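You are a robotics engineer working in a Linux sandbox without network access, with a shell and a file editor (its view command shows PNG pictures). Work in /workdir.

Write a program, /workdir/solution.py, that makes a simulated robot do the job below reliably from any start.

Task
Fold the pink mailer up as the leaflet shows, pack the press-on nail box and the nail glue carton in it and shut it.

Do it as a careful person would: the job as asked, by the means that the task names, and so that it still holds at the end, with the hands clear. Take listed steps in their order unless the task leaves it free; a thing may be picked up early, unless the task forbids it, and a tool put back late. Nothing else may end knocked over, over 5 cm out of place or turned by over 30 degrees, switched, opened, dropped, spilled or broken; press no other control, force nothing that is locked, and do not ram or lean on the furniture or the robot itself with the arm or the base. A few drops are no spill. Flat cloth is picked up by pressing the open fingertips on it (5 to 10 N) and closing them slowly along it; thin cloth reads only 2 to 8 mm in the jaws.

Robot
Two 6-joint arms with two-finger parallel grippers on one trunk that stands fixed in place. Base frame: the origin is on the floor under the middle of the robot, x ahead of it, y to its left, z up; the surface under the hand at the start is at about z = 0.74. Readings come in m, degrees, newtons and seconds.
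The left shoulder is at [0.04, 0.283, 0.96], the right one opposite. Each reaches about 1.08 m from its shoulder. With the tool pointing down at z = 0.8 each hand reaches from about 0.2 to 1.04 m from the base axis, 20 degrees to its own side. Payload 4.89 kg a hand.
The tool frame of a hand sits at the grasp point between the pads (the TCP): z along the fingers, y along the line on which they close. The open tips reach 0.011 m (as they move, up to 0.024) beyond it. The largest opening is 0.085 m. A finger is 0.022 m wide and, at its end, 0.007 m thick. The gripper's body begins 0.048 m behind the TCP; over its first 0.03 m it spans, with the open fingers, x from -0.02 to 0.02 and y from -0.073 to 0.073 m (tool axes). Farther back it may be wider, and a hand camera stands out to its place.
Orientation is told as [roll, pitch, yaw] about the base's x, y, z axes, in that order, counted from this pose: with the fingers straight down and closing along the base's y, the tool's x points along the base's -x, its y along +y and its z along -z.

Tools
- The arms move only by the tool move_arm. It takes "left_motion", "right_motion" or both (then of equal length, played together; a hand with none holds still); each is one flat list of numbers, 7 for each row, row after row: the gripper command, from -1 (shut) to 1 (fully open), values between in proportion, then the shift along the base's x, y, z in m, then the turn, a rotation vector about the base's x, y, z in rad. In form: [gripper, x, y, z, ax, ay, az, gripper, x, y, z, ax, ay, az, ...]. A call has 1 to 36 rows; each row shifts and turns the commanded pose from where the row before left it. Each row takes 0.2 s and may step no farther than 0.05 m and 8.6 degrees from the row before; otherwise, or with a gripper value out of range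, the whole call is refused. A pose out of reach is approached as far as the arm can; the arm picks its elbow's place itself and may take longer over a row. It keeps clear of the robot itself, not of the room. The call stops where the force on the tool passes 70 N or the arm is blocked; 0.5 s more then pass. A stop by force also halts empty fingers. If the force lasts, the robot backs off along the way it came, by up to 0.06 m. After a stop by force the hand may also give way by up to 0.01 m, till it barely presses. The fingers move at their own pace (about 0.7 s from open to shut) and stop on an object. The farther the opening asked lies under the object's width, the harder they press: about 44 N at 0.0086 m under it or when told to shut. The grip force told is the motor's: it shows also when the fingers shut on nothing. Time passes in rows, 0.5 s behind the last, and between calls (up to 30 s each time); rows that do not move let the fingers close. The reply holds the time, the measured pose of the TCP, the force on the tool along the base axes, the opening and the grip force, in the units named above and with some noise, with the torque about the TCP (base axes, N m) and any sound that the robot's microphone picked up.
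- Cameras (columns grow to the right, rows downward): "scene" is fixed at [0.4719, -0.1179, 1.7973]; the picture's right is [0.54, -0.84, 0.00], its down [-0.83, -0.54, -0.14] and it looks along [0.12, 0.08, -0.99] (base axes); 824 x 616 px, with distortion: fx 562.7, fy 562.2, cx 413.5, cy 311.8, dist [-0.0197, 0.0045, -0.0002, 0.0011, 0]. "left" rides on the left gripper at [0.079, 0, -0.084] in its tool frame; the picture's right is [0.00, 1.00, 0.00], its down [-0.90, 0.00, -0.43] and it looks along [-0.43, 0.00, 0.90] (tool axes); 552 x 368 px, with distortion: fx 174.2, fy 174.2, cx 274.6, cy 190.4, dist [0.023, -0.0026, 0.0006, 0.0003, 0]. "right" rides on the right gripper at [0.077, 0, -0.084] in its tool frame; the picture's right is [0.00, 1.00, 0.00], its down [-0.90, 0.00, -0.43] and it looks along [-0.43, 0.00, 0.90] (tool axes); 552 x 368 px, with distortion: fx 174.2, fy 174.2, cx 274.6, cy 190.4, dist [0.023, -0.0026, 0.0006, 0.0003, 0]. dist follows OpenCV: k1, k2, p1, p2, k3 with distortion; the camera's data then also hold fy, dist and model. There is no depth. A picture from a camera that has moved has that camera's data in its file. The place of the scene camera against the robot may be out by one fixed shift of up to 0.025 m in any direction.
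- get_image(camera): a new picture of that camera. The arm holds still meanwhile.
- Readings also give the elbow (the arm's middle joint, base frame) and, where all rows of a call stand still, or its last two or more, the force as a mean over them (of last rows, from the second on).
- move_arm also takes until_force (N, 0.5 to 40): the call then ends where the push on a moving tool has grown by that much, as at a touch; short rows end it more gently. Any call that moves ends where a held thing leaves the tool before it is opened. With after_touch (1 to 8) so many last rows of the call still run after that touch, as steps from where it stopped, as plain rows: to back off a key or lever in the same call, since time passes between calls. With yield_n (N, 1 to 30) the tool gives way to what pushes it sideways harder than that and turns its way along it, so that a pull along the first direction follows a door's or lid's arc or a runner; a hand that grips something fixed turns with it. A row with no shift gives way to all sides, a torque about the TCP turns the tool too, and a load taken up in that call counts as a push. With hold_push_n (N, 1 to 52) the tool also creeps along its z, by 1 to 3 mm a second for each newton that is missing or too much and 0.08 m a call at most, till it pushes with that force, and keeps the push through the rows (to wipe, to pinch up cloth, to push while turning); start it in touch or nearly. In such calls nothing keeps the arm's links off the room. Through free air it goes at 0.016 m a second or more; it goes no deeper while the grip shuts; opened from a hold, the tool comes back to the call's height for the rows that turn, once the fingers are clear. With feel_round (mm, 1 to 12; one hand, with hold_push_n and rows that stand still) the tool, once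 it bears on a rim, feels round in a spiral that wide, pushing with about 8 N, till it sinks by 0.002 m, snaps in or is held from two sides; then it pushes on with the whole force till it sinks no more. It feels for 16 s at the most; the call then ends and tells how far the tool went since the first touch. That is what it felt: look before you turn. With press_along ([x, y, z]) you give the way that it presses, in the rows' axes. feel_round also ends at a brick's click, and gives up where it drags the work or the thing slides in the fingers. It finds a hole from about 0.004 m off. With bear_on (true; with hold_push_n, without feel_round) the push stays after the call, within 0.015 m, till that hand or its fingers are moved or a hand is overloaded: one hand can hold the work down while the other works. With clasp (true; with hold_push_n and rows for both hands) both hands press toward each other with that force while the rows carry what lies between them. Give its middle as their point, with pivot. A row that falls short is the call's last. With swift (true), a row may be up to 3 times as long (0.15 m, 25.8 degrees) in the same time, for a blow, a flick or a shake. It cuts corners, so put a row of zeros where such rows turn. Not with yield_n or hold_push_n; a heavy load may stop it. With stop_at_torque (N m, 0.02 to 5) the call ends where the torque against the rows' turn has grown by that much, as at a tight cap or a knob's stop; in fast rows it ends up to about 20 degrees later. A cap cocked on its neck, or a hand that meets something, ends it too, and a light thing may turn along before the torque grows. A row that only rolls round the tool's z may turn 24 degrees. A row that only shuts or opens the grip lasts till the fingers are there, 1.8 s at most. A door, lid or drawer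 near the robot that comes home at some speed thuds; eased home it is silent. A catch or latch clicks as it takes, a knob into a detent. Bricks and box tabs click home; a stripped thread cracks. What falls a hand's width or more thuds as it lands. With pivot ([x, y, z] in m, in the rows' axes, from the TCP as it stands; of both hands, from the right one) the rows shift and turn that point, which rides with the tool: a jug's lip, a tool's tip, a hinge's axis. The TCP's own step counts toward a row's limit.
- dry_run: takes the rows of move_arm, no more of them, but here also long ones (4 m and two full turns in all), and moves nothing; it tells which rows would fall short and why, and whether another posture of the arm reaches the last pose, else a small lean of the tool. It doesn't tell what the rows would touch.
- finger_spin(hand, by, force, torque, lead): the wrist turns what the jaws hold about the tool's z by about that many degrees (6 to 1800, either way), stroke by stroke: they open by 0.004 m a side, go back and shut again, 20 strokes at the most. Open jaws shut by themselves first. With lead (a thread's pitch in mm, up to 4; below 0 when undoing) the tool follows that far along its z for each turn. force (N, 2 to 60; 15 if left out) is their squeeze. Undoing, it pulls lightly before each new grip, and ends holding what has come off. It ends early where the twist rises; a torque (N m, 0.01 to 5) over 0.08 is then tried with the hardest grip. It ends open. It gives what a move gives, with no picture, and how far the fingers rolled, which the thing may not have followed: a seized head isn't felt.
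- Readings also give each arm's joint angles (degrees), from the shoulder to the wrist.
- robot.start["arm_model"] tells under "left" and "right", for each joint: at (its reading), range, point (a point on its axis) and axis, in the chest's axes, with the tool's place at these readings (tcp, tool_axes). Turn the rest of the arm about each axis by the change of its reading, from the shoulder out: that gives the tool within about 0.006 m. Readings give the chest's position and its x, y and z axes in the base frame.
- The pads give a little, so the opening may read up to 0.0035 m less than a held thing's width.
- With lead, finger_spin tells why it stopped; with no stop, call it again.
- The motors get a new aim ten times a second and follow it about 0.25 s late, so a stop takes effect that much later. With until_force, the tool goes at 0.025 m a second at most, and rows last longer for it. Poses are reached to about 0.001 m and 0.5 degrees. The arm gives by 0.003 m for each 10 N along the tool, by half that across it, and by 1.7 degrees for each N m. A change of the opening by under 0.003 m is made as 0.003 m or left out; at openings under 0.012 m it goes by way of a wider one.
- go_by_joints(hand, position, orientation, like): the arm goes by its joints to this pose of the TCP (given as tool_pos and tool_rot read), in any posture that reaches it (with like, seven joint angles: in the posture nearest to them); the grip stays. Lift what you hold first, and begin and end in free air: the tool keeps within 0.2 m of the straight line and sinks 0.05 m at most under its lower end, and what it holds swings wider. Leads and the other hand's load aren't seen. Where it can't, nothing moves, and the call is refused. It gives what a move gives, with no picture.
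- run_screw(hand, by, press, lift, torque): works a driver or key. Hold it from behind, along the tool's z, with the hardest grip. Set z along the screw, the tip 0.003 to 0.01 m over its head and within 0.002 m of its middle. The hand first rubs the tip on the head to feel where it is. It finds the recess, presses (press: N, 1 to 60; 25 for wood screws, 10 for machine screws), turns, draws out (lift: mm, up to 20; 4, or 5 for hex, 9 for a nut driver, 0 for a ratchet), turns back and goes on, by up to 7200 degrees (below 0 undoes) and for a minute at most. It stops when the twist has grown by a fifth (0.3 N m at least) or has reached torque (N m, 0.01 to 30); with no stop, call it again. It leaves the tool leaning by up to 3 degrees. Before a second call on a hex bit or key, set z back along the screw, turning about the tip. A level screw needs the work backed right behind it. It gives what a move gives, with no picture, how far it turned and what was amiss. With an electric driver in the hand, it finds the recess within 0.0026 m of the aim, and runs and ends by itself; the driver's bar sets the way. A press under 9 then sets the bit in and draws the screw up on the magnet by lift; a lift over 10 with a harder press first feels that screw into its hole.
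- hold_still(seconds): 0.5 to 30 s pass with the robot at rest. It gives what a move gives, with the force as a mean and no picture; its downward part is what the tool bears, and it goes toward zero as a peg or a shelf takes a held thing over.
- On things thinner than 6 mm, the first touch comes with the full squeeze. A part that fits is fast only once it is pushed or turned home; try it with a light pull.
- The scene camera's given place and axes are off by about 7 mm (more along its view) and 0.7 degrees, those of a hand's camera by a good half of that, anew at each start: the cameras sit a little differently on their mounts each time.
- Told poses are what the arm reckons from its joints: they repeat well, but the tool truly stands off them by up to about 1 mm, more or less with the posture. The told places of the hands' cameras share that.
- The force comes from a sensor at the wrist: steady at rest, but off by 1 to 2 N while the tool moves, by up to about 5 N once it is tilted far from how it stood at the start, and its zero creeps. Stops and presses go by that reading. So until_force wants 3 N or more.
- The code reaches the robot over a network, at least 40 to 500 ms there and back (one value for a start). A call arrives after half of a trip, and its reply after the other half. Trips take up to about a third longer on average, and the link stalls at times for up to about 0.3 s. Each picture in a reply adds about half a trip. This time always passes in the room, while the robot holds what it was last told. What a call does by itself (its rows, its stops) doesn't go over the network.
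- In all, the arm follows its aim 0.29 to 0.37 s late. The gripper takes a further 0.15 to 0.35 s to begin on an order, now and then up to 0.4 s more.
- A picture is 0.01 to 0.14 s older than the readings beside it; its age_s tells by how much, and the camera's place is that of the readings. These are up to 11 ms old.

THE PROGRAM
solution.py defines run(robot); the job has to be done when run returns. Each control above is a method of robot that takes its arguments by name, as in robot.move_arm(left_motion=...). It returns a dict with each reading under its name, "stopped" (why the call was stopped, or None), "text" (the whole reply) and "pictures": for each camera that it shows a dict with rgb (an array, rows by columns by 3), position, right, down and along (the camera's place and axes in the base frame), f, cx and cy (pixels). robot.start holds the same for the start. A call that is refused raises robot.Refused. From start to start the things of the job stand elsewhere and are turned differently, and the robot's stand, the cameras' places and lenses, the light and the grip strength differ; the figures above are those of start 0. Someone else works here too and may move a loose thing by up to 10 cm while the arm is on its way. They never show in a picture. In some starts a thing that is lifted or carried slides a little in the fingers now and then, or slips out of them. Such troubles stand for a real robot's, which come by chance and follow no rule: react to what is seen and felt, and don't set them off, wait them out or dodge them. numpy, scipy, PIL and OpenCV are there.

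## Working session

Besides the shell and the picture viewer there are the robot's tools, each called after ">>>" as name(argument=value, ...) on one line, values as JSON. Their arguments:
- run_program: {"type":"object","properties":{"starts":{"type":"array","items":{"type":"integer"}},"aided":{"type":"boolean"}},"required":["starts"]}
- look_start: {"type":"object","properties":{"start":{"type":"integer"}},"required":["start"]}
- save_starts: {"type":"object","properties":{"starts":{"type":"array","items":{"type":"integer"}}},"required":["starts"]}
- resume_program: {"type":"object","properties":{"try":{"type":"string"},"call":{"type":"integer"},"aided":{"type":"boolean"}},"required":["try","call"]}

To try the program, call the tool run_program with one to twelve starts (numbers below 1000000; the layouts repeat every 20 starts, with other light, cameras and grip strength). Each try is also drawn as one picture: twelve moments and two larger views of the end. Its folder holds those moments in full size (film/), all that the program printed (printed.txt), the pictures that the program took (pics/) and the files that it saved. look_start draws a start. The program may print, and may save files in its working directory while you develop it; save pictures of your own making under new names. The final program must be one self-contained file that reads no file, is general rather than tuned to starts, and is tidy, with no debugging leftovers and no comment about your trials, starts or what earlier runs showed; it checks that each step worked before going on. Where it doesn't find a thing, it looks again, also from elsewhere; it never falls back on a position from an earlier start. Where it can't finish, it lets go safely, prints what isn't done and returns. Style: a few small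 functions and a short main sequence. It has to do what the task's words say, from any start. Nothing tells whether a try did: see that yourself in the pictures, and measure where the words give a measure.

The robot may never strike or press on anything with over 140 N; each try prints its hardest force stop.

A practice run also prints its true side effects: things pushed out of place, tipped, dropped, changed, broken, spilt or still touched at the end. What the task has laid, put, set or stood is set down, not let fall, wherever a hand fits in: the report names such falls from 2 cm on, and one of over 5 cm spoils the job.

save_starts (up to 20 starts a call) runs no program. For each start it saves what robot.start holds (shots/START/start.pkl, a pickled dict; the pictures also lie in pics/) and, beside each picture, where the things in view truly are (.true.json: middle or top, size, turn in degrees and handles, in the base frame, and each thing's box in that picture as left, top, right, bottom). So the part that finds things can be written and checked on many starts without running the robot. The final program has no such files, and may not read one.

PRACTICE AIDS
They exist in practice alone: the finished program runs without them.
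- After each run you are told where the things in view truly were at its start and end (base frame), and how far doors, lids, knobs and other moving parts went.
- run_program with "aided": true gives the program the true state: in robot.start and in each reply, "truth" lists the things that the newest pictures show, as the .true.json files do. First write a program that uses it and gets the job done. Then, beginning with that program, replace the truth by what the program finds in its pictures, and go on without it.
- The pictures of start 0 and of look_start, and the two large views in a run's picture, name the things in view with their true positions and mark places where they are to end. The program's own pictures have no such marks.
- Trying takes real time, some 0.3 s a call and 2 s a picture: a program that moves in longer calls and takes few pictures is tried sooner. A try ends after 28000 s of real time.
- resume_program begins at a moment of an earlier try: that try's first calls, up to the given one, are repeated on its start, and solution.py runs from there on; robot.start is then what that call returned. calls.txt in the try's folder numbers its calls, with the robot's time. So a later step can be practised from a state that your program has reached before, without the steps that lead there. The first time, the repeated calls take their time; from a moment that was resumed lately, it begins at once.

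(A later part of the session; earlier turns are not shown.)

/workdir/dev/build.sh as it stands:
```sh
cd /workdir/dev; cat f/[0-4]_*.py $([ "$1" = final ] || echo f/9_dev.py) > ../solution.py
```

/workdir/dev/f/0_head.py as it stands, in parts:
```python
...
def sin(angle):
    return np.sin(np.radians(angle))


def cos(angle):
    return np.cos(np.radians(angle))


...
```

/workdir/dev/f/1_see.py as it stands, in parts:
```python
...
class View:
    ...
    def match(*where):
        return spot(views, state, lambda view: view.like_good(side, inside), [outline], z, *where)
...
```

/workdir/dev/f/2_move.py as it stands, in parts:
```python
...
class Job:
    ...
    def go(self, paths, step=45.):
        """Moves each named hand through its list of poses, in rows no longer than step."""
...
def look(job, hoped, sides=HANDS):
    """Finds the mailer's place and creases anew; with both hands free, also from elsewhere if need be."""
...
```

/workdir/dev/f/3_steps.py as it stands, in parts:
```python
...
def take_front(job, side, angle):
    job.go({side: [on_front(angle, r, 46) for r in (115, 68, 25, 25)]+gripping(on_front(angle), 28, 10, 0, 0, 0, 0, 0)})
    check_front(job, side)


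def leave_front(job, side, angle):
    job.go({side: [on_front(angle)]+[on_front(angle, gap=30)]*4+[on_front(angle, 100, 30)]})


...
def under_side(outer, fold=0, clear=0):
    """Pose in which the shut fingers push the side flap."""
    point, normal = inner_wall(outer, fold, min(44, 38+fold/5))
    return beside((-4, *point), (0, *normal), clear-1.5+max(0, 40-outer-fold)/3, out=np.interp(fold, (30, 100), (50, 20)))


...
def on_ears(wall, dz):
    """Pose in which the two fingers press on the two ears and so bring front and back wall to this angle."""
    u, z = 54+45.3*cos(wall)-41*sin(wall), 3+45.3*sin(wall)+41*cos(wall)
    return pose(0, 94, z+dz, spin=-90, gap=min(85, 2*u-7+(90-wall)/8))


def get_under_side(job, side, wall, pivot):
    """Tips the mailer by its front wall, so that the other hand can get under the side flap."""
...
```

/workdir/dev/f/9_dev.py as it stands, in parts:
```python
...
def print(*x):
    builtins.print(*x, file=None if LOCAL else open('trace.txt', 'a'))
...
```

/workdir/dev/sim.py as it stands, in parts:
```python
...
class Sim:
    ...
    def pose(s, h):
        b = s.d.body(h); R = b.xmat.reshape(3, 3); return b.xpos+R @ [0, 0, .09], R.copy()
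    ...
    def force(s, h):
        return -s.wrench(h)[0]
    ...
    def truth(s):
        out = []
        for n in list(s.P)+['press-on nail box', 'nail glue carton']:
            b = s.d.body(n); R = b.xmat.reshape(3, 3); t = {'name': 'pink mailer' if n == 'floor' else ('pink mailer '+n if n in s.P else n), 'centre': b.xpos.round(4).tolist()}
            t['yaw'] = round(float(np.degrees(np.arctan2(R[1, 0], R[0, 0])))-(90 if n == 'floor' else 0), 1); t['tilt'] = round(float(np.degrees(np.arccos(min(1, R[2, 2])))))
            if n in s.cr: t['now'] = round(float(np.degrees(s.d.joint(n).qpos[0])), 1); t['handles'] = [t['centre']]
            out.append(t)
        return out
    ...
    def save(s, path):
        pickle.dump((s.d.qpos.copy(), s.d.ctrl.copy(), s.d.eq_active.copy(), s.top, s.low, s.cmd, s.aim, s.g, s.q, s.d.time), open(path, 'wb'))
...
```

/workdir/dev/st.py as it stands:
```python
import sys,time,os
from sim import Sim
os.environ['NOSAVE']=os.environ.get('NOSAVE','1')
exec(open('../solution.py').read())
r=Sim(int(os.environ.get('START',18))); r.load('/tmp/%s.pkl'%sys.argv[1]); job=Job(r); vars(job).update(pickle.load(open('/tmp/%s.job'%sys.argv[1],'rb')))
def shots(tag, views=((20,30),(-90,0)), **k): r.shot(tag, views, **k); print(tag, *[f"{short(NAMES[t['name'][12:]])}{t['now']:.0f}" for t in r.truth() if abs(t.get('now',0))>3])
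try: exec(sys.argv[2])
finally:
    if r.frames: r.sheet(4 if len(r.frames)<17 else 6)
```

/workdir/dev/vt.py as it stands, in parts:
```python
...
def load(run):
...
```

```bash
cd /workdir; cat dev/sim.py
```

```text
"""Own rough MuJoCo stand-in for the robot and the mailer (development only)."""
import numpy as np, mujoco, cv2, pickle, json
from scipy.spatial import ConvexHull
from scipy.spatial.transform import Rotation as Rot
R0 = np.diag([-1., 1., -1.])
def S(v): return ' '.join(f'{x:.6g}' for x in np.ravel(v))
import os
TH = 1.5; MU = float(os.environ.get('MU', 1.2)); HARD = float(os.environ.get('HARD', 1))
def panels():
    P = {}  # name: parent, pivot(u,v), axis, polygon, width
    P['floor'] = (None, (0, 0), None, [(-54, -93), (54, -93), (54, 93), (-54, 93)], 0)
    P['front wall'] = ('floor', (-54, 0), (0, 1, 0), [(-54, -90), (-112.5, -90), (-112.5, 90), (-54, 90)], 180)
    P['back wall'] = ('floor', (54, 0), (0, -1, 0), [(54, -90), (113, -90), (113, 90), (54, 90)], 180)
    P['lid'] = ('back wall', (113, 0), (0, -1, 0), [(113, -82), (217.6, -82), (217.6, 82), (113, 82)], 164)
    P['tuck flap'] = ('lid', (217.6, 0), (0, -1, 0), [(217.6, -76), (254, -76), (265, -71), (270, -60), (270, 60), (265, 71), (254, 76), (217.6, 76)], 152)
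    for n, s in (('left', 1), ('right', -1)):
        ax = (s, 0, 0)
        for e, q in (('front', -1), ('back', 1)):
            P[f'{n} {e} ear'] = (f'{e} wall', (q*84, s*90), ax, [(q*(54+r), s*(90+t)) for t, r in [(0, 3), (45, 3), (48, 6), (48, 41), (22, 55), (0, 57)]], 54)
        P[f'{n} outer wall'] = ('floor', (0, s*93.2), ax, [(u, s*v) for u, v in [(-55.5, 93.2), (55.5, 93.2), (55.5, 152.4), (-55.5, 152.4)]], 111)
        P[f'{n} wall top'] = (f'{n} outer wall', (0, s*152.4), ax, [(u, s*v) for u, v in [(-52, 152.4), (52, 152.4), (52, 159.1), (-52, 159.1)]], 104)
        P[f'{n} inner wall'] = (f'{n} wall top', (0, s*159.1), ax, [(u, s*v) for u, v in [(-51, 159.1), (51, 159.1), (48.5, 216.5), (-48.5, 216.5)]], 102)
        P[f'{n} lid wing'] = ('lid', (164, s*82), ax, [(u, s*v) for u, v in [(116, 82), (120, 94), (128, 106), (143, 120), (162, 131), (196, 131), (212, 82)]], 96)
    return P
def hand_xml(h, bit):
    ct = f'contype="{bit}" conaffinity="{1|(6^bit)}"'
    def box(p, s, n, rgba='.2 .2 .2 1', extra=''): return f'<geom name="{h}_{n}" type="box" pos="{S(np.array(p)/1e3)}" size="{S(np.array(s)/1e3)}" {ct} rgba="{rgba}" mass="0.01" friction="{MU}" priority="1" {extra}/>'
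    def bar(a, b, hx, hy, n):
        a, b = np.array(a, float), np.array(b, float); d = b-a
        return box((0, *(a+b)/2), (hx, hy, np.linalg.norm(d)/2+3), n, extra=f'euler="{-np.arctan2(d[0], d[1])} 0 0"')
    x = f'<body name="{h}" gravcomp="1"><freejoint name="{h}"/><inertial pos="0 0 0" mass="3" diaginertia=".03 .03 .03"/><body name="{h}_base" pos="0 0 -0.0484" gravcomp="1">'
    x += f'<geom name="{h}_body" type="cylinder" pos="0 0 .006" size=".0375 .056" {ct} rgba=".3 .3 .3 1" mass=".01"/>'
    x += box((0, 0, 70), (24, 30, 9), 'neck')+box((0, 0, 83), (17, 16, 7), 'palm')
    x += box((79, 0, 50), (14, 14, 11), 'cam', '.1 .1 .4 1', 'euler="0 -0.445 0"')+box((52, 0, 44), (20, 4, 4), 'strut')
    for k, q in (('a', '1 0 0 0'), ('b', '0 0 0 1')):
        j = lambda n, e: f'<joint name="{h}_{n}{k}" axis="1 0 0" {e} solimplimit="0.95 0.99 0.001" solreflimit="0.005 1"/>'
        x += f'<body quat="{q}" gravcomp="1"><body pos="0 0.0306 0.0549" gravcomp="1">'+j('driver', 'range="0 0.8" armature="0.005" damping="0.1"')+bar((0, 0), (31.5, -4.5), 9, 6, 'drv'+k)
        x += f'<body name="{h}_coupler{k}" pos="0 0.0315 -0.0045" gravcomp="1">'+j('coupler', 'range="-1.57 0" armature="0.001"')+bar((0, 0), (6, 48), 13.5, 5.5, 'cpl'+k)+'</body></body>'
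        x += '<body pos="0 0.0132 0.0609" gravcomp="1">'+j('spring', 'range="-0.297 0.8" armature="0.001" stiffness="0.05" springref="2.62" damping="0.00125"')+bar((0, 0), (37, 44), 19, 5.5, 'knk'+k)
        x += f'<body name="{h}_follower{k}" pos="0 0.055 0.0375" gravcomp="1">'+j('follower', 'range="-0.873 0.873" armature="0.001" pos="0 -0.018 0.0065"')+bar((0, 0), (-14, 12), 13.5, 5, 'fol'+k)
        x += box((0, -15.7, 29), (7.5, 3, 15.5), 'back'+k)+box((0, -22.2, 32.27), (11, 3.5, 18.75), 'pad'+k, '.6 .6 .6 1')+'</body></body></body>'
    return x+'</body></body>'
class Refused(Exception): pass
class Sim:
    Refused = Refused
    def __init__(s, start=9, keep=0.55, tau=0.22, mu_table=0.4, shift=(0, 0, 0)):
        s.keep, s.tau = keep, tau; s.lag = .16; s.soft = False
        st = pickle.load(open(f'/workdir/shots/{start}/start.pkl', 'rb')); s.model = st['arm_model']; T = {}
        for c in ('scene', 'left', 'right'):
            for t in json.load(open(f'/workdir/shots/{start}/pics/000_{c}.true.json'))['things']: T[t['name']] = t
        s.P = panels(); mesh = ''
        def body(n):
            nonlocal mesh
            par, piv, ax, poly, w = s.P[n]
            v = [((u-piv[0])/1e3, (t-piv[1])/1e3, z*TH/1e3) for u, t in poly for z in (-1, 1)]
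            mesh += f'<mesh name="{n}" vertex="{S(v)}"/>'
            if par is None:
                m = T['pink mailer']
                x = f'<body name="{n}" pos="{m["centre"][0]+shift[0]} {m["centre"][1]+shift[1]} 0.7415" euler="0 0 {np.radians(m["yaw"]+90+shift[2])}"><joint type="free" armature="0"/>'
            else:
                pp = s.P[par][1]
                x = f'<body name="{n}" pos="{(piv[0]-pp[0])/1e3} {(piv[1]-pp[1])/1e3} 0"><joint name="{n}" axis="{S(ax)}" armature="2e-5" damping="{w*2e-5}" range="-3 {1.73 if "top" in n else 2.09 if "inner" in n else 1.9 if "tuck" in n else 3.1}"/>'
            A = np.array(poly, float); rectl = len(poly) == 4 and 'inner' not in n
            shape = f'type="box" pos="{S(np.append(A.mean(0)-piv, 0)/1e3)}" size="{S(np.append(np.ptp(A, axis=0)/2, TH)/1e3)}"' if rectl else f'type="mesh" mesh="{n}"'
            col = '.9 .55 .65 1' if 'ear' not in n and 'wing' not in n else '.95 .75 .5 1'
            x += f'<geom name="{n}" {shape} density="170" rgba="{col}" contype="1" conaffinity="1" friction="{mu_table}"/>'
            return x+''.join(body(c) for c in s.P if s.P[c][0] == n)+'</body>'
        x = body('floor')
        for n, col in (('press-on nail box', '.6 .4 .8 1'), ('nail glue carton', '.1 .4 .2 1')):
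            t = T[n]
            x += f'<body name="{n}" pos="{t["centre"][0]} {t["centre"][1]} 0.7485" euler="0 0 {np.radians(t["yaw"])}"><freejoint/><geom name="{n}" type="box" size="{S(np.array(t["size"])/2)}" mass=".03" rgba="{col}" friction="{mu_table}"/></body>'
        act = ten = ''; eq = ''.join(f'<joint name="lock {n}" active="false" joint1="{n} wall" polycoef="1.545 0 0 0 0" solref="0.008 1"/>' for n in ('front', 'back'))
        for h in ('left', 'right'):
            sg = 1 if h == 'left' else -1
            for k in 'ab': eq += f'<connect anchor="0 0 0" body1="{h}_follower{k}" body2="{h}_coupler{k}" solimp="0.99 0.999 0.001" solref="0.003 1"/>'
            for k in 'ab': eq += f'<joint name="{h}_stiff{k}" joint1="{h}_coupler{k}" solimp="0.99 0.999 0.001" solref="0.003 1"/>'
            eq += f'<joint joint1="{h}_drivera" joint2="{h}_driverb" solimp="0.95 0.99 0.001" solref="0.005 1"/>'
            for q in (-1, 1): eq += f'<connect name="{h}_tab{q}" active="false" anchor="{q*.028} {sg*.0574} 0" body1="{h} inner wall" body2="floor" solref="0.01 1"/>'
            ten += f'<fixed name="{h}"><joint joint="{h}_drivera" coef=".5"/><joint joint="{h}_driverb" coef=".5"/></fixed>'
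            act += f'<position name="{h}" tendon="{h}" kp="60" kv="3" forcerange="-5 5"/>'
        xml = f'''<mujoco><compiler angle="radian"/><option timestep="0.001" cone="elliptic" impratio="10" integrator="implicitfast" noslip_iterations="3"/>
        <default><geom solref="0.003 1" solimp="0.98 0.999 0.001"/></default><asset>{mesh}</asset><worldbody>
        <geom name="table" type="box" pos="0.8 0 0.72" size="0.7 0.7 0.02" rgba=".8 .7 .5 1" friction="{mu_table}"/>{x}{hand_xml('left', 2)}{hand_xml('right', 4)}</worldbody>
        <equality>{eq}</equality><tendon>{ten}</tendon><actuator>{act}</actuator></mujoco>'''
        s.m = m = mujoco.MjModel.from_xml_string(xml); s.d = d = mujoco.MjData(m)
        s.cmd = {}; s.aim = {}; s.g = {}; s.q = {}
        for h in ('left', 'right'):
            p = np.array(st[h+'_tool_pos']); s.cmd[h] = [p, R0.copy()]; s.aim[h] = [p.copy(), R0.copy()]; s.g[h] = 1.
            d.joint(h).qpos = [*(p-R0 @ [0, 0, .09]), 0, 0, 1, 0]
            a = m.joint(h).dofadr[0]; m.dof_damping[a:a+3] = 230; m.dof_damping[a+3:a+6] = 2
            s.q[h] = np.zeros(7)
            for q in (-1, 1): m.eq_data[m.equality(f'{h}_tab{q}').id, 3:6] = [q*.028, (.0862 if h == 'left' else -.0862), .0018]
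        s.cr = [n for n in s.P if n != 'floor']; s.jid = np.array([m.joint(n).id for n in s.cr]); s.qa = m.jnt_qposadr[s.jid]
        s.ty = np.array([s.P[n][4] for n in s.cr])/180*tau; s.ty = s.ty*[HARD if 'top' in n else 1 for n in s.cr]; s.top = np.full(len(s.cr), np.radians(7.5)); s.low = 0*s.top
        s.frames = []; s.warned = set(); s.sound = []; s.quiet = False; s.focus = None; s.hits = {}
        s.crease(); mujoco.mj_forward(m, d); s.start = s.reply(None); s.start['arm_model'] = s.model
    def crease(s):
        q = s.d.qpos[s.qa]; y = np.radians(7.5)
        s.top = np.maximum(s.top, abs(q))
        lo = np.where(q > 1.9*y, s.keep*(q-y), q-1.9*y); hi = np.where(q < -1.9*y, s.keep*(q+y), q+np.where(s.top > 1.9*y, 1.2*y, 1.9*y))
        s.low = rest = np.clip(s.low, np.minimum(lo, hi), hi); far = np.maximum(s.top, 1.9*y)
        s.m.qpos_spring[s.qa] = rest; s.m.jnt_stiffness[s.jid] = s.ty*np.interp(far, [.8, 1.5], [1.35, 1])/(far-(s.top > 1.9*y)*s.keep*(far-y))
    def pose(s, h):
        b = s.d.body(h); R = b.xmat.reshape(3, 3); return b.xpos+R @ [0, 0, .09], R.copy()
    def wrench(s, h):
        p, R = s.pose(h); pa, Ra = s.aim[h]
        f = 2700*((pa-Ra[:, 2]*.02)-(p-R[:, 2]*.02)); z = R[:, 2]*.07
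        M = Ra @ R.T; w = .5*np.array([M[2, 1]-M[1, 2], M[0, 2]-M[2, 0], M[1, 0]-M[0, 1]])
        return f, 34*w+np.array([z[1]*f[2]-z[2]*f[1], z[2]*f[0]-z[0]*f[2], z[0]*f[1]-z[1]*f[0]]), R
    def force(s, h):
        return -s.wrench(h)[0]
    def opening(s, h): return float(np.linalg.norm(s.d.geom(h+'_pada').xpos-s.d.geom(h+'_padb').xpos)-.007)
    def advance(s, T, vel, until=None, f0=None, push=None):
        m, d = s.m, s.d; n = int(round(T/.004))
        dR = {h: Rot.from_rotvec(vel[h][3:]*.004).as_matrix() for h in vel}
        for i in range(n):
            for k, h in enumerate(('left', 'right')):
                if h in vel: s.cmd[h] = [s.cmd[h][0]+vel[h][:3]*.004, dR[h] @ s.cmd[h][1]]
                if push and h in vel: s.cmd[h][0] = s.cmd[h][0]+push[1]*.004*np.clip((push[0]+s.force(h) @ push[1])*.0007, -.03, .03)
                M = s.cmd[h][1] @ s.aim[h][1].T; v = np.r_[s.cmd[h][0]-s.aim[h][0], .5*(M[2, 1]-M[1, 2]), .5*(M[0, 2]-M[2, 0]), .5*(M[1, 0]-M[0, 1])]/s.lag
                if abs(v).max() > 1e-6: s.aim[h] = [s.aim[h][0]+v[:3]*.004, cv2.Rodrigues(v[3:]*.004)[0] @ s.aim[h][1]]
                f, t, R = s.wrench(h); a = m.joint(h).dofadr[0]; z = s.aim[h][1][:, 2]*.09; w = v[3:]
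                d.qfrc_applied[a:a+3] = f+230*(v[:3]-np.array([w[1]*z[2]-w[2]*z[1], w[2]*z[0]-w[0]*z[2], w[0]*z[1]-w[1]*z[0]])); d.qfrc_applied[a+3:a+6] = R.T @ (t+2*w)
                half = (s.g[h]+1)/2*42.5; goal = np.arcsin(37/57.5)-np.arcsin((half-5.7)/57.5)+(.02 if s.g[h] <= -1 else 0)
                d.ctrl[k] += np.clip(goal-d.ctrl[k], -.0046, .0046)
            s.crease(); mujoco.mj_step(m, d, 4)
            if i % 5 == 0:
                s.latch()
                for h in vel:
                    if until and np.any(vel[h]) and np.linalg.norm(s.force(h)-f0[h]) > until: return h
        s.contacts()
    def latch(s):
        for h, sg in (('left', 1), ('right', -1)):
            e = s.m.equality(h+'_tab1').id
            if s.d.eq_active[e]: continue
            a, f = s.d.body(h+' inner wall'), s.d.body('floor')
            p = f.xmat.reshape(3, 3).T @ (a.xpos+a.xmat.reshape(3, 3) @ [0, sg*.0574, 0]-f.xpos)
            if np.linalg.norm(p-[0, sg*.0862, .0018]) < .002:
                s.d.eq_active[e] = s.d.eq_active[s.m.equality(h+'_tab-1').id] = 1; s.d.eq_active[s.m.equality('lock front').id] = s.d.eq_active[s.m.equality('lock back').id] = 1; s.sound.append('click'); print(f'   [sim {s.d.time:.1f}] {h} tabs click')
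    def contacts(s):
        f = np.zeros(6)
        for i, c in enumerate(s.d.contact):
            a, b = sorted(s.m.geom(g).name for g in c.geom)
            ha, hb = '_' in a, '_' in b
            if not (ha or hb): continue
            fine = lambda n: '_pad' in n or '_back' in n
            if (ha and hb) or not fine(a if ha else b):
                mujoco.mj_contactForce(s.m, s.d, i, f)
                if f[0] > .3 and (a, b) not in s.warned:
                    s.warned.add((a, b)); print(f'   [sim {s.d.time:.1f}] contact {a} / {b} {f[0]:.1f} N')
    def fk(s, h, q):
        M = s.model[h]; R = np.eye(3); t = np.zeros(3); pts = []; ax = []
        for p, a, x in zip(M['point'], M['axis'], q):
            p = np.array(p)+[0, 0, .96]; a = np.array(a); pts.append(R @ p+t); ax.append(R @ a)
            if a.any(): Q = Rot.from_rotvec(a*x).as_matrix(); t = R @ (p-Q @ p)+t; R = R @ Q
        return R @ (np.array(M['tcp'])+[0, 0, .96])+t, R @ np.array(M['tool_axes']).T, np.array(pts), np.array(ax)
    def ik(s, h):
        p, R = s.cmd[h]; q = s.q[h]; M = s.model[h]
        for _ in range(12):
            P, Q, pts, ax = s.fk(h, q); e = np.r_[p-P, .2*Rot.from_matrix(R @ Q.T).as_rotvec()]
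            if np.linalg.norm(e) < 2e-4: break
            J = np.vstack([np.cross(ax, P-pts).T, .2*ax.T]); q = q+J.T @ np.linalg.solve(J @ J.T+1e-5*np.eye(6), e)
            q = np.radians(np.clip(np.degrees(q)+M['at'], *np.array(M['range']).T)-M['at'])
        s.q[h] = q; deg = np.degrees(q)+M['at']
        if np.linalg.norm(e) > 2e-3: s.warn(f'{h} out of reach {deg.round()}', (h, 'reach'))
        if abs(deg[5]) < 15 or abs(deg[5]) > 165: s.warn(f'{h} wrist near singular {deg.round()}', (h, 'sing'))
        n = ax[1]*np.sign(ax[1] @ (pts[4]-pts[5])); w1 = pts[5]+n*.127; el = pts[3]
        return [(el, el-n*.13, .06), (el, w1, .045), (w1+n*.05, w1-n*.05, .042), (pts[5]+(pts[5]-pts[6])*.55, pts[5], .042), (w1, pts[5], .04), (pts[5], pts[6], .04), (pts[6]-Q[:, 2]*.03, P-Q[:, 2]*.17, .04)]
    def warn(s, text, key):
        if key not in s.warned: s.warned.add(key); print(f'   [sim {s.d.time:.1f}] {text}')
    def arms(s):
        s.caps = {h: s.ik(h) for h in ('left', 'right')}; t = np.linspace(0, 1, 12)[:, None]
        pts = {h: (np.vstack([a+t*(b-a) for a, b, r in c]), np.repeat([r for a, b, r in c], 12)) for h, c in s.caps.items()}
        (A, ra), (B, rb) = pts['left'], pts['right']; D = np.linalg.norm(A[:, None]-B, axis=2)-ra[:, None]-rb
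        if D.min() < .02: i, j = np.unravel_index(D.argmin(), D.shape); s.warn(f'arms {D.min()*1e3:.0f} mm apart, links {i//12},{j//12}', ('arms', D.min() < 0))
        for h, (A, r) in pts.items():
            if (A[:, 2]-r).min() < .76: s.warn(f'{h} arm {((A[:, 2]-r).min()-.74)*1e3:.0f} mm over table', (h, 'low'))
            if (A[:, 0]-r)[A[:, 2] < .86].min(initial=1) < .15: s.warn(f'{h} arm near trunk', (h, 'trunk'))
    def move_arm(s, left_motion=None, right_motion=None, until_force=None, **kw):
        M = {h: np.reshape(v, (-1, 7)) for h, v in (('left', left_motion), ('right', right_motion)) if v is not None}
        stop = None; f0 = {h: s.force(h) for h in M}
        for i in range(len(next(iter(M.values())))):
            T = .2
            for h in M:
                r = M[h][i]; assert np.linalg.norm(r[1:4]) <= .05001 and np.degrees(np.linalg.norm(r[4:])) <= (24 if np.allclose(np.cross(r[4:], s.cmd[h][1][:, 2]), 0, atol=2e-3) else 8.6) and abs(r[0]) <= 1, r
                if until_force: T = max(T, np.ceil(np.linalg.norm(r[1:4])/.025/.004)*.004)
                if abs(r[0]-s.g[h]) > 1e-6 and not r[1:].any(): T = max(T, np.ceil((.3+abs(r[0]-s.g[h])*.35)/.004)*.004)
                s.g[h] = r[0]
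                for k in 'ab': s.d.eq_active[s.m.equality(h+'_stiff'+k).id] = abs(r[0]) > .95 and not s.soft
            hit = s.advance(T, {h: M[h][i, 1:]/T for h in M}, until_force or 70, f0, (kw['hold_push_n'], np.array(kw['press_along'])) if 'hold_push_n' in kw else None)
            s.arms()
            if hit:
                stop = f'stopped in row {i+1} ({hit} hand): the force on the tool '+('changed by as much as was asked' if until_force else 'passed its limit')
                s.cmd[hit][0] = s.aim[hit][0] = s.aim[hit][0]+.7*(s.pose(hit)[0]-s.aim[hit][0]); break
        s.advance(.7, {}); return s.reply(stop)
    def hold_still(s, seconds): s.advance(min(seconds, 1), {}); return s.reply(None)
    def get_image(s, camera):
        r = s.reply(None); p, R = s.pose(camera); C = np.array([[0, 1, 0], [-.902, 0, -.431], [-.431, 0, .902]]) @ R.T; c = p+R @ [.079, 0, -.084]
        W, H, f = 552, 368, 174.2; img = np.full((H, W, 3), (185, 148, 100), np.float32); Z = np.zeros((H, W))
        for g, (V, col) in enumerate(s.solids(False), 1):
            n = s.m.geom(g).name; Q = (V-c) @ C.T
            if Q[:, 2].min() < .012 or n in (camera+'_cam', camera+'_strut'): continue
            col = (40, 38, 36) if '_' in n else (25, 55, 40) if 'glue' in n else (180, 140, 190) if 'nail' in n else (200, 128, 138)
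            hull = ConvexHull(Q); P = Q[:, :2]/Q[:, 2:]*f+[274.6, 190.4]
            for tri, eq in zip(hull.simplices, hull.equations):
                if eq[3] < 1e-6: continue
                lo = np.maximum(np.floor(P[tri].min(0)).astype(int), 0); hi = np.minimum(np.ceil(P[tri].max(0)).astype(int)+1, (W, H))
                if (hi <= lo).any(): continue
                X, Y = np.meshgrid(np.arange(lo[0], hi[0]), np.arange(lo[1], hi[1])); T = P[tri]
                e = np.array([(T[(i+1) % 3, 0]-T[i, 0])*(Y-T[i, 1])-(T[(i+1) % 3, 1]-T[i, 1])*(X-T[i, 0]) for i in range(3)])
                z = -(eq[0]*(X-274.6)/f+eq[1]*(Y-190.4)/f+eq[2])/eq[3]; sl = np.s_[lo[1]:hi[1], lo[0]:hi[0]]; ok = ((e >= 0).all(0) | (e <= 0).all(0)) & (z > Z[sl])
                side = 'nail' in n and abs((eq[:3] @ C)[2]) < .5
                Z[sl][ok] = z[ok]; img[sl][ok] = np.array((90, 60, 45) if side else col)*(.7+.3*abs((eq[:3] @ C)[2]))
        img = np.uint8(np.clip(cv2.GaussianBlur(img, (0, 0), .7)+np.random.randn(H, W, 3)*2, 0, 255)); s.last = img
        r['pictures'] = {camera: dict(rgb=img, position=c+C.T @ [.002, -.002, .006], right=C[0], down=C[1], along=C[2], f=f, fy=f, cx=274.6, cy=190.4, dist=[0]*5)}; return r
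    def truth(s):
        out = []
        for n in list(s.P)+['press-on nail box', 'nail glue carton']:
            b = s.d.body(n); R = b.xmat.reshape(3, 3); t = {'name': 'pink mailer' if n == 'floor' else ('pink mailer '+n if n in s.P else n), 'centre': b.xpos.round(4).tolist()}
            t['yaw'] = round(float(np.degrees(np.arctan2(R[1, 0], R[0, 0])))-(90 if n == 'floor' else 0), 1); t['tilt'] = round(float(np.degrees(np.arccos(min(1, R[2, 2])))))
            if n in s.cr: t['now'] = round(float(np.degrees(s.d.joint(n).qpos[0])), 1); t['handles'] = [t['centre']]
            out.append(t)
        return out
    def reply(s, stop):
        r = {'stopped': stop, 'time': round(s.d.time, 1), 'truth': s.truth(), 'text': ' '.join(s.sound), 'pictures': {}}; s.sound = []
        for h in ('left', 'right'):
            p, R = s.pose(h)
            r.update({h+'_tool_pos': p.round(4).tolist(), h+'_tool_rot': Rot.from_matrix(R @ R0).as_euler('xyz', degrees=True).round(1).tolist(), h+'_wrist_force': s.force(h).round(1).tolist(), h+'_torque': [0, 0, 0],
                      h+'_opening': round(max(0, s.opening(h)), 4), h+'_grasp_force': round(abs(float(s.d.actuator(h).force[0]))*9, 1), h+'_joint angles': (np.degrees(s.q[h])+s.model[h]['at']).round(1).tolist()})
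        return r
    def solids(s, arms):
        m, d = s.m, s.d; a = np.linspace(0, 2*np.pi, 12, endpoint=False)
        for g in range(1, m.ngeom):
            z = m.geom_size[g]
            if m.geom_type[g] == 6: V = np.array([(i, j, k) for i in (-1, 1) for j in (-1, 1) for k in (-1, 1)])*z
            elif m.geom_type[g] == 5: V = np.array([(z[0]*np.cos(t), z[0]*np.sin(t), k*z[1]) for t in a for k in (-1, 1)])
            else: i = m.geom_dataid[g]; V = m.mesh_vert[m.mesh_vertadr[i]:][:m.mesh_vertnum[i]]
            c = m.geom_rgba[g, :3].copy()
            if m.geom(g).name.startswith('right_'): c = c+[.0, .15, .25]
            yield V @ d.geom_xmat[g].reshape(3, 3).T+d.geom_xpos[g], c
        if arms:
            for caps in s.caps.values():
                for p, q, r in caps:
                    w = (q-p)/np.linalg.norm(q-p); e = np.cross(w, [.3, .5, .81]); e /= np.linalg.norm(e); f = np.cross(w, e)
                    yield np.array([x+r*(e*np.cos(t)+f*np.sin(t)) for t in a for x in (p, q)]), np.array([.75, .8, .85])
    def render(s, az, el, span=.42, size=(330, 270), at=None, arms=False):
        f = s.d.body('floor'); at = f.xpos+f.xmat.reshape(3, 3) @ (np.array(at if at is not None else (0, 0, 70))/1e3)
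        az = np.radians(az)+np.arctan2(f.xmat[3], f.xmat[0]); el = np.radians(el)
        fw = np.array([np.cos(az)*np.cos(el), np.sin(az)*np.cos(el), -np.sin(el)]); rt = np.array([np.sin(az), -np.cos(az), 0]); dn = np.cross(fw, rt)
        W, H = size; img = np.full((H, W, 3), (215, 205, 180), np.uint8); Z = np.full((H, W), 9.); ID = np.zeros((H, W), int); C = np.array([rt, dn, fw])
        for k, (V, col) in enumerate(s.solids(arms)):
            Q = (V-at) @ C.T; Q[:, :2] = Q[:, :2]*W/span+[W/2, H/2]; hull = ConvexHull((V-at) @ C.T)
            for tri, eq in zip(hull.simplices, hull.equations):
                if eq[2] > -1e-4: continue
                lo = np.maximum(np.floor(Q[tri, :2].min(0)).astype(int), 0); hi = np.minimum(np.ceil(Q[tri, :2].max(0)).astype(int)+1, (W, H))
                if (hi <= lo).any(): continue
                mk = np.zeros((hi[1]-lo[1], hi[0]-lo[0]), np.uint8); cv2.fillConvexPoly(mk, np.round((Q[tri, :2]-lo)*16).astype(np.int32), 1, shift=4)
                X, Y = np.meshgrid((np.arange(lo[0], hi[0])-W/2)*span/W, (np.arange(lo[1], hi[1])-H/2)*span/W)
                z = np.clip(-(eq[3]+eq[0]*X+eq[1]*Y)/eq[2], Q[tri, 2].min(), Q[tri, 2].max()); sl = np.s_[lo[1]:hi[1], lo[0]:hi[0]]; ok = (mk > 0) & (z < Z[sl])
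                Z[sl][ok] = z[ok]; ID[sl][ok] = k+1; img[sl][ok] = np.clip(255*col*(.6+.45*abs(eq[:3] @ [.35, .6, .72])), 0, 255)
        e = (ID != np.roll(ID, 1, 0)) | (ID != np.roll(ID, 1, 1)); img[e] = img[e]//2
        return img
    def shot(s, tag, views=((20, 30), (-90, 0)), **kw):
        for az, el in views:
            im = s.render(az, el, **kw); cv2.putText(im, str(tag), (4, 14), 0, .5, (0, 0, 0), 1); s.frames.append(im)
    def sheet(s, n=4, path='/workdir/view/s.png'):
        F = s.frames+[np.zeros_like(s.frames[0])]*(-len(s.frames) % n)
        cv2.imwrite(path, np.vstack([np.hstack(F[i:i+n]) for i in range(0, len(F), n)])[..., ::-1])
    def save(s, path):
        pickle.dump((s.d.qpos.copy(), s.d.ctrl.copy(), s.d.eq_active.copy(), s.top, s.low, s.cmd, s.aim, s.g, s.q, s.d.time), open(path, 'wb'))
    def load(s, path):
        s.d.qpos[:], s.d.ctrl[:], s.d.eq_active[:], s.top, s.low, s.cmd, s.aim, s.g, s.q, s.d.time = pickle.load(open(path, 'rb'))
        s.crease(); mujoco.mj_forward(s.m, s.d); s.advance(.1, {}); s.arms(); s.start = s.reply(None); s.start['arm_model'] = s.model
```

```bash
cd /workdir; ls view; python3 - <<'E'
import cv2,numpy as np
fs=['151_left','152_right','155_left','156_right','160_left','161_right','168_left','169_right']
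ims=[cv2.imread(f'runs/033_start11/pics/{f}.png') for f in fs]
for im,f in zip(ims,fs): cv2.putText(im,f,(4,14),0,.5,(0,255,255),1)
cv2.imwrite('view/b.png',np.vstack([np.hstack(ims[i:i+2]) for i in range(0,8,2)]))
E
```

```text
a.png
all.png
b.png
blank.png
leaf.png
s.png
```

View /workdir/view/b.png

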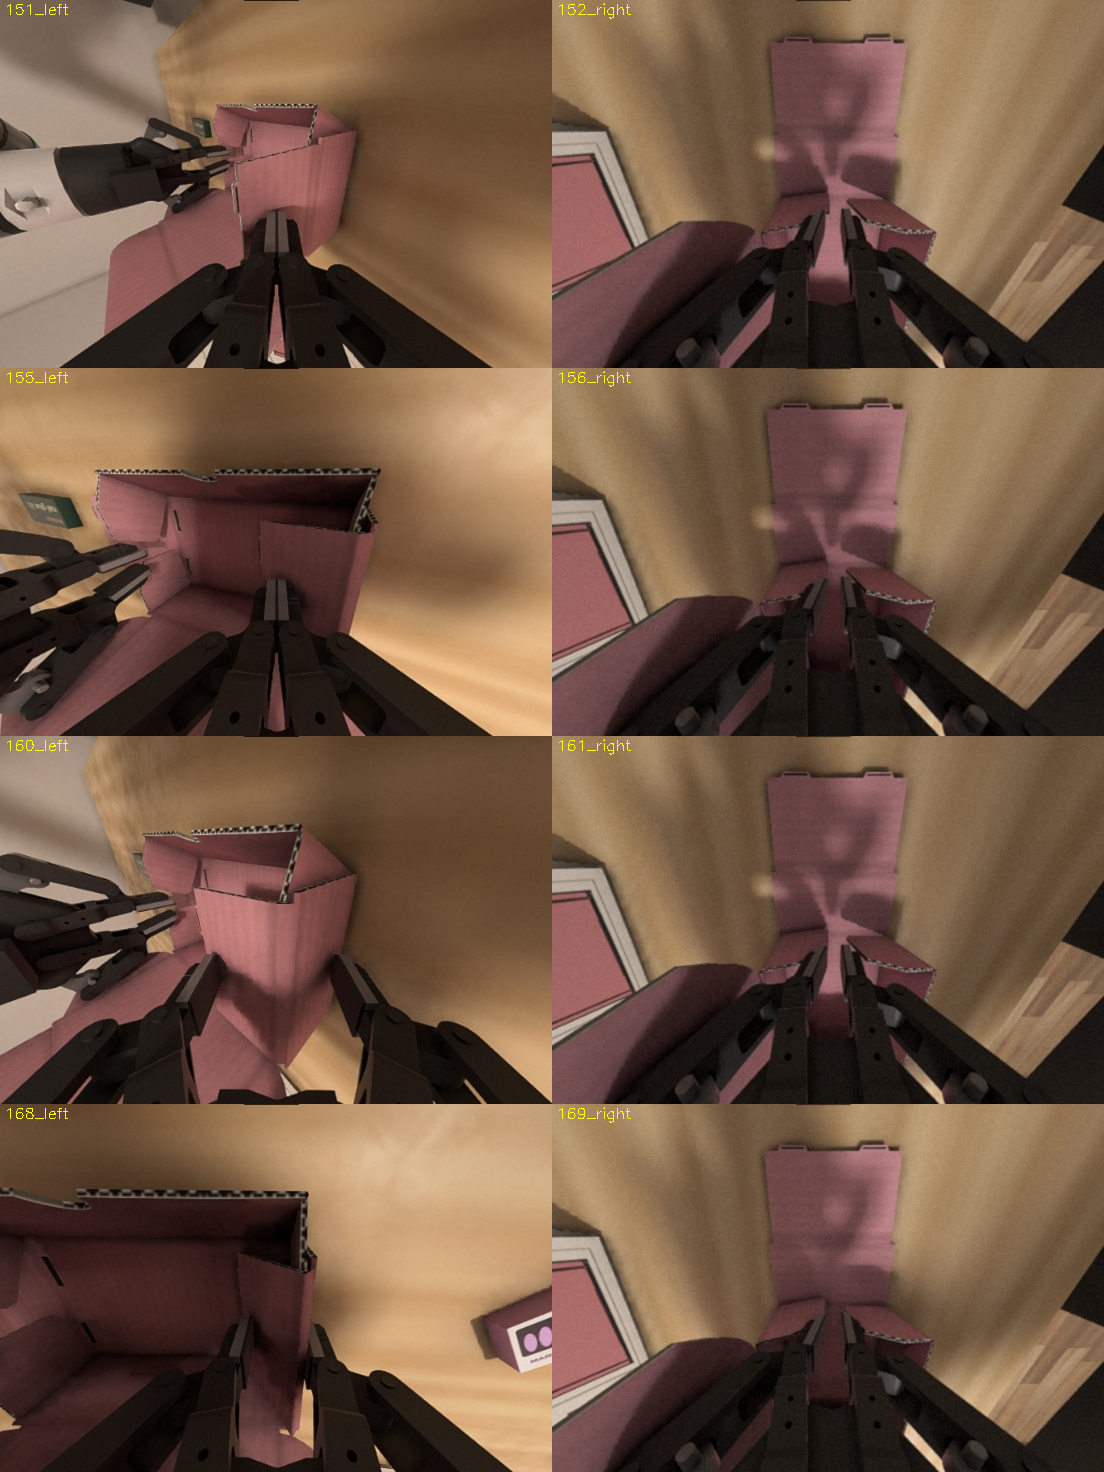

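```bash
cd /workdir; ls /tmp/*.pkl; for s in 1 2 3 4 6 8 10 12 13 14 15; do echo "== $s"; grep -E 'roll_side:(3[0-9][0-9]|[0-9]+)|curl_side|lock_side' runs/032_start$s/trace.txt | awk '{print $2,$5,$6,$7,$9,$10,$11,$12,$13}' | head -0; done; grep -nE 'roll_side|curl_side|lock_side' runs/032_start4/trace.txt | cut -c1-150 | head -70
```

```text
/tmp/bend_front.pkl
/tmp/centre.pkl
/tmp/fit_030_start0.pkl
/tmp/fit_030_start11.pkl
/tmp/fit_030_start18.pkl
/tmp/fit_030_start4.pkl
/tmp/fit_030_start7.pkl
/tmp/fit_030_start9.pkl
/tmp/fold_ears-1.pkl
/tmp/fold_ears1.pkl
/tmp/fold_wing-1.pkl
/tmp/fold_wing1.pkl
/tmp/lean_lid.pkl
/tmp/pack-1.pkl
/tmp/pack1.pkl
/tmp/raise_back.pkl
/tmp/raise_front.pkl
/tmp/roll_side-1.pkl
/tmp/roll_side1.pkl
/tmp/shut.pkl
/tmp/unlocked.pkl
== 1
== 2
== 3
== 4
== 6
== 8
== 10
== 12
== 13
== 14
== 15
101:107 roll_side:693 t209.8 | F[0,-1,-1] o85.2 g0 | F[-2,-1,0] o0.0 g19
106:112 roll_side:705 t222.2 | F[-1,2,4] o2.9 g19 | F[-1,-1,1] o0.0 g20
109:roll_side-1. c115 p20 t227 480,-47,-0 q0.94 [-1.8 +0.7 -0.2] rO38
110:116 roll_side:710 t232.0 | F[0,0,8] o33.6 g0 | F[-1,0,0] o0.0 g20
111:117 roll_side:712 t234.1 | F[0,1,8] o34.1 g0 | F[-2,1,0] o0.0 g20
112:118 roll_side:714 t235.9 | F[-1,0,12] o18.5 g0 | F[-1,1,0] o0.0 g20
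113:119 curl_side:653 t238.6 | F[-2,0,13] o18.7 g0 | F[0,-1,3] o0.0 g19
114:120 curl_side:654 t241.9 | F[0,0,10] o18.7 g0 | F[-2,-1,0] o73.9 g0
115:121 curl_side:655 t246.0 | F[-1,0,10] o18.7 g0 | F[-2,0,1] o69.6 g0
116:122 lock_side:663 t249.7 | F[0,0,5] o18.0 g0 | F[0,0,0] o20.9 g1 stopped in row 13 (right hand): the held thing left the tool; the commanded pose 
117: STOP 122 lock_side:663 stopped in row 13 (right hand): the held thing left the tool; the commanded pose is now th
118:123 lock_side:663 t250.6 | F[-1,1,11] o19.2 g0 | F[-1,1,0] o20.9 g2
119:124 lock_side:668 t252.9 | F[-1,1,10] o18.7 g0 | F[0,3,0] o9.1 g17
120:125 lock_side:673 t254.8 | F[-1,-1,10] o18.7 g0 | F[0,-4,0] o9.1 g18
121:126 lock_side:674 t256.8 | F[0,0,10] o18.7 g0 | F[1,-2,12] o9.1 g10
122:127 lock_side:676 t259.3 | F[0,1,10] o18.7 g0 | F[1,-1,-1] o13.2 g1
123:128 lock_side:673 t262.4 | F[0,0,10] o18.7 g0 | F[0,-1,0] o10.1 g16
124:129 lock_side:674 t265.3 | F[0,-1,9] o18.7 g0 | F[-1,5,18] o9.1 g14
125:130 lock_side:676 t267.6 | F[-1,1,10] o18.7 g0 | F[0,-2,-1] o13.9 g1
126:131 lock_side:673 t270.2 | F[0,1,9] o18.7 g0 | F[0,1,0] o9.1 g16
127:132 lock_side:674 t272.7 | F[0,0,9] o18.5 g0 | F[1,5,20] o9.1 g16
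128:133 lock_side:676 t274.8 | F[0,1,9] o18.7 g0 | F[0,-2,-1] o13.9 g1
129:134 lock_side:673 t277.1 | F[0,1,10] o18.7 g0 | F[1,1,0] o9.1 g24
130:135 lock_side:674 t279.8 | F[0,0,8] o18.5 g0 | F[-3,8,29] o9.1 g24
131:136 lock_side:676 t282.0 | F[0,1,8] o18.5 g0 | F[0,-2,-1] o13.7 g2
132:137 lock_side:681 t287.4 | F[-1,-1,8] o18.5 g0 | F[-2,-1,0] o85.2 g0
133:138 roll_side:722 t289.2 | F[-1,0,-1] o19.9 g0 | F[-2,-1,0] o85.2 g0
135:roll_side-1 c141 p22 t291 483,-48,0 q0.95 [-1.1 -0.1 +0.1] B58 rO53 rT36 rI72
136:142 roll_side:693 t295.6 | F[0,-1,-1] o84.7 g0 | F[-1,-1,0] o0.0 g14
137:143 roll_side:710 t300.7 | F[-1,1,7] o36.5 g0 | F[-1,0,0] o0.0 g14
138:144 roll_side:714 t302.5 | F[-1,0,14] o20.9 g0 | F[-1,0,0] o0.0 g14
139:145 roll_side:717 t309.0 | F[-1,1,13] o21.1 g0 | F[0,2,0] o46.1 g0
140:146 lock_side:663 t313.4 | F[-1,1,7] o19.9 g0 | F[1,0,0] o21.6 g1 stopped in row 16 (right hand): the held thing left the tool; the commanded pose
141: STOP 146 lock_side:663 stopped in row 16 (right hand): the held thing left the tool; the commanded pose is now th
142:147 lock_side:663 t314.3 | F[-1,1,13] o21.1 g0 | F[1,0,0] o21.1 g0
143:148 lock_side:668 t316.3 | F[0,4,13] o21.6 g0 | F[-2,10,1] o9.1 g22
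144:149 lock_side:673 t318.2 | F[-1,2,13] o21.1 g0 | F[0,-3,0] o9.6 g8
145:150 lock_side:674 t320.3 | F[-1,2,12] o21.1 g0 | F[0,-2,11] o9.6 g8
146:151 lock_side:676 t322.6 | F[-1,1,12] o21.1 g0 | F[0,-2,-1] o13.2 g1
147:152 lock_side:673 t324.9 | F[-1,1,13] o21.1 g0 | F[1,2,0] o9.1 g16
148:153 lock_side:674 t327.1 | F[0,-1,12] o20.9 g0 | F[0,5,18] o9.6 g14
149:154 lock_side:676 t329.4 | F[0,1,12] o20.9 g0 | F[0,-1,-1] o13.9 g1
150:155 lock_side:673 t331.7 | F[-1,2,12] o20.9 g0 | F[0,2,0] o9.1 g16
151:156 lock_side:674 t334.1 | F[-1,-1,12] o20.9 g0 | F[-1,7,20] o9.6 g16
152:157 lock_side:676 t336.4 | F[-1,1,12] o20.9 g0 | F[1,-1,-1] o13.7 g1
153:158 lock_side:673 t338.7 | F[-1,1,13] o20.9 g0 | F[1,3,0] o9.1 g24
154:159 lock_side:674 t341.4 | F[-1,-1,11] o20.9 g0 | F[-3,8,29] o9.1 g24
155:160 lock_side:676 t343.9 | F[-1,1,12] o20.9 g0 | F[0,-2,-1] o13.7 g1
156:161 lock_side:681 t348.3 | F[0,0,10] o20.9 g0 | F[-1,-1,0] o85.2 g0
157:162 roll_side:722 t349.6 | F[-1,-1,0] o19.2 g0 | F[-1,-1,0] o85.2 g0
159:roll_side-1 c165 p24 t352 485,-50,-0 q0.96 [-1.4 +1.2 -0.2]
160:166 roll_side:693 t355.3 | F[0,-1,-2] o85.2 g0 | F[-2,0,0] o0.0 g19
161:167 roll_side:710 t369.9 | F[0,0,8] o34.1 g0 | F[-1,0,0] o0.0 g19
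162:168 roll_side:714 t371.8 | F[0,0,5] o19.9 g0 | F[-2,0,0] o0.0 g20 stopped in row 6 (left hand): the held thing left the tool; the commanded pose i
163: STOP 168 roll_side:714 stopped in row 6 (left hand): the held thing left the tool; the commanded pose is now the 
164:169 roll_side:714 t372.7 | F[0,-1,10] o21.1 g0 | F[-2,0,0] o0.0 g19
165:170 roll_side:717 t379.2 | F[-1,-1,12] o21.1 g0 | F[1,1,1] o45.6 g0
166:171 lock_side:663 t383.1 | F[-1,-1,12] o21.1 g0 | F[0,-1,0] o21.1 g1
167:172 lock_side:668 t384.9 | F[-2,0,12] o21.1 g0 | F[0,3,0] o9.1 g23
168:173 lock_side:673 t386.8 | F[-1,-2,11] o21.1 g0 | F[1,-4,0] o9.1 g8
169:174 lock_side:674 t388.9 | F[-1,-2,11] o21.1 g0 | F[1,-3,11] o9.1 g9
170:175 lock_side:676 t391.0 | F[0,1,10] o21.1 g0 | F[0,-1,-1] o13.2 g1
171:176 lock_side:673 t393.3 | F[-1,0,11] o21.1 g0 | F[0,-2,0] o10.1 g16
172:177 lock_side:674 t396.1 | F[0,-1,10] o21.1 g0 | F[-2,8,16] o9.1 g13
173:178 lock_side:676 t398.6 | F[-1,0,10] o21.1 g0 | F[0,-1,0] o13.9 g1
174:179 lock_side:673 t400.8 | F[-1,1,10] o21.1 g0 | F[0,2,0] o9.1 g16
175:180 lock_side:674 t403.3 | F[-1,0,10] o21.1 g0 | F[-1,4,20] o9.1 g15
176:181 lock_side:676 t406.4 | F[-1,2,10] o21.1 g0 | F[1,1,0] o13.9 g1
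177:182 lock_side:673 t409.1 | F[0,2,10] o21.1 g0 | F[1,3,0] o9.1 g24
178:183 lock_side:674 t411.7 | F[1,1,9] o21.1 g0 | F[-2,9,29] o9.1 g24
```

```bash
cd /workdir; python3 - <<'E'
import re
for s in (1,2,3,4,6,8,10,11,12,13,14,15):
    out=[];cur=None
    for l in open(f'runs/032_start{s}/trace.txt'):
        m=re.match(r'\d+ (\w+):(\d+) t\S+ \| F\[(.*?)\] o(\S+) g(\d+) \| F\[(.*?)\] o(\S+) g(\d+)(.*)',l)
        if m and m[1]=='lock_side':
            if cur is None: cur=[]
            cur.append(m)
        elif not m and l.startswith('roll_side') and cur:
            side=-1 if l.startswith('roll_side-1') else 1
            t=''
            for m in cur:
                F,o,g=(m[3],m[4],m[5]) if side>0 else (m[6],m[7],m[8])
                k={'663':'in','668':'r','673':'g','674':'d'}.get(m[2])
                if k=='in': t+=f' in{float(o):.0f}/{F.split(",")[2]}'
                if k=='r': t+=f' {float(o):.0f}g{g}'
                if k=='d': t+=f' D{F.split(",")[2]}'
                if 'click' in m[9]: t+='*'
            out.append(f'{side:+d}{t}'); cur=None
    print(s, *[o[:150] for o in out[:3]], sep='\n   ')
E
```

```text
1
   -1 in22/5 20g34 16g37 9g25 D22*
   +1 in23/4 22g30 15g36 10g35 D22*
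2
   +1 in23/6 22g29 16g36 9g21 D15*
   -1 in22/6 21g28 15g34 9g14 D18*
3
   -1 in23/1 in23/5 22g24 17g24 16g22 13g24 13g0 16g28 10g29*
   +1 in23/4 22g25 16g29 9g26 D10*
4
   -1 in21/0 in21/0 9g17 D12 D18 D20 D29
   -1 in22/0 in21/0 9g22 D11 D18 D20 D29
   -1 in21/0 9g23 D11 D16 D20 D29
6
   +1 in23/4 22g16 18g15 18g15 22g20 15g3 16g20 10g14 D10*
   -1 in23/1 22g16 17g18 17g18 20g18 16g5 16g20 10g13 D9*
8
   +1 in30/1 in23/3 22g19 19g17 19g17 21g20 15g5 16g21 9g18 D10 D14 D17 D21
   -1 in21/1 in21/0 15g15 16g19 9g16 D10 D13*
10
   -1 in22/6 21g25 17g28 10g24 D14*
   +1 in23/5 22g26 16g24 16g21 14g29 14g1 15g30 10g29 D14*
11
   +1 in30/19 30g23 32g24 32g24 34g23 32g23 32g24 32g21 34g24 32g23 32g22 31g21 33g24 32g22 32g22 31g20 34g25 32g24 32g23 32g21 34g24 32g23
   +1 in21/1 0g19
   +1 in21/1 4g20
12
   +1 in22/3 19g41 15g41 9g31 D44*
   -1 in23/4 21g41 15g44 9g33 D22*
13
   +1 in23/5 21g35 16g44 9g31 D45*
   -1 in22/7 20g40 15g41 9g17 D28*
14
   +1 in22/0 9g32 D16 D28 D34 D42
   +1 in22/2 9g32 D16 D24 D34*
   -1 in22/0 in23/1 22g26 16g32 10g29 D16*
15
   +1 in23/6 22g25 16g29 14g22 13g27*
   -1 in22/0 in22/12 21g25 17g27 16g27 16g22 13g0 14g28 9g29*
```

```bash
cd /workdir/dev; sh build.sh; cat > /tmp/a.py <<'E'
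side=1
job.go({side: [pose(-20, 240, 150, out=40)]})
take_front(job, -side, np.clip(job.state['front'], 70, 89))
get_under_side(job, side, 80, 190)
job.go({side: [under_side(t) for t in (18, 26, 36, 48, 60, 72, 84, 90, 90, 70, 50, 33)]})
leave_front(job, -side, 70)
look(job, {('outer', side): 36}, [-side])
job.go({-side: [on_ears(57, 70)]})
r.save('/tmp/ears.pkl'); pickle.dump({k: v for k, v in vars(job).items() if k not in ('robot', 'reading')}, open('/tmp/ears.job', 'wb'))
shots('a')
print(job.state['x'],job.state['y'],job.state['yaw'],r.truth()[0])
E
time python3 st.py roll_side1 "$(cat /tmp/a.py)"
cat > /tmp/b.py <<'E'
side=1
J=dict(vars(job)); S=dict(job.state)
def on_ears2(wall, dz, s=41):
    rr=55-(s-22)*14/26+0.5
    u, z = 54+rr*cos(wall)-s*sin(wall), 3+rr*sin(wall)+s*cos(wall)
    return pose(0, 94, z+dz, spin=-90, gap=min(85, 2*u-7+(90-wall)/8))
W={'old':[on_ears(57, 8)]+[on_ears(t, -2) for t in range(57, 82, 3)]+[on_ears(t, dz) for t, dz in ((84, -2), (87, -2), (90, -2), (90, -5), (90, -7), (90, -7))],
 'new':[on_ears(57, 8)]+[on_ears2(t, -2-min(2.5,(t-57)/4), np.interp(t,(60,75),(41,38))) for t in range(57, 91, 3)]+[on_ears2(90,-7,38)]*2}
for name in W:
  for du,dz in ((0,0),(3,0),(-3,0),(3,2),(-3,2),(5,2),(3,-2),(-3,-2)):
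    r.load('/tmp/ears.pkl'); job.aim=dict(pickle.load(open('/tmp/ears.job','rb'))['aim'])
    t=r.truth()[0]; job.state.update(x=t['centre'][0]*1000+du,y=t['centre'][1]*1000,yaw=t['yaw']+90); job.level[-1]=dz
    job.go({-1:W[name]})
    T={t['name'][12:]:t.get('now') for t in r.truth()}
    print(name,du,dz,T['front wall'],T['back wall'],job.force(-1).round())
E
time python3 st.py ears "$(cat /tmp/b.py)"
```

```text
survey. c9 p1 t250 489,-58,-4 q0.94 [-0.4 +0.4 +0.1] F86 B86 lFE81/85 lBE79/84 lO42 rFE91 rBE90 rO88 rT83/90 rI98/89
a F88 B88 lFE85 lBE84 lO41 rFE90 rBE90 rO89 rT90 rI89
488.6419890810319 -58.038970605709515 -3.608467809337823 {'name': 'pink mailer', 'centre': [0.489, -0.0584, 0.7415], 'yaw': -93.7, 'tilt': 0}
   [sim 252.6] contact lid / right_folb 12.6 N
   [sim 253.0] contact lid / right_cplb 1.7 N
   [sim 253.0] contact right lid wing / right_cplb 1.1 N
old 0 0 88.1 88.1 [-0.  0.  2.]
old 3 0 88.1 88.1 [-0.  0.  2.]
old -3 0 88.2 88.1 [-0.  0.  2.]
old 3 2 88.1 88.1 [-0.  0.  2.]
old -3 2 88.1 88.1 [-0.  0.  2.]
old 5 2 88.1 88.1 [-0.  0.  2.]
old 3 -2 88.1 88.1 [-0.  0.  1.]
old -3 -2 88.3 88.1 [0. 0. 3.]
new 0 0 88.1 88.1 [-0.  0.  2.]
new 3 0 88.3 88.1 [-1. -0.  2.]
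new -3 0 88.5 88.1 [-0.  0.  2.]
new 3 2 88.3 88.1 [-1.  0.  2.]
new -3 2 88.1 88.1 [-0.  0.  2.]
new 5 2 88.3 88.1 [-1.  0.  2.]
new 3 -2 88.3 88.1 [-1.  0.  2.]
new -3 -2 88.6 88.1 [-0.  0.  4.]
real	0m3.777s
user	0m3.832s
sys	0m0.072s

real	0m13.350s
user	0m13.505s
sys	0m0.048s
```

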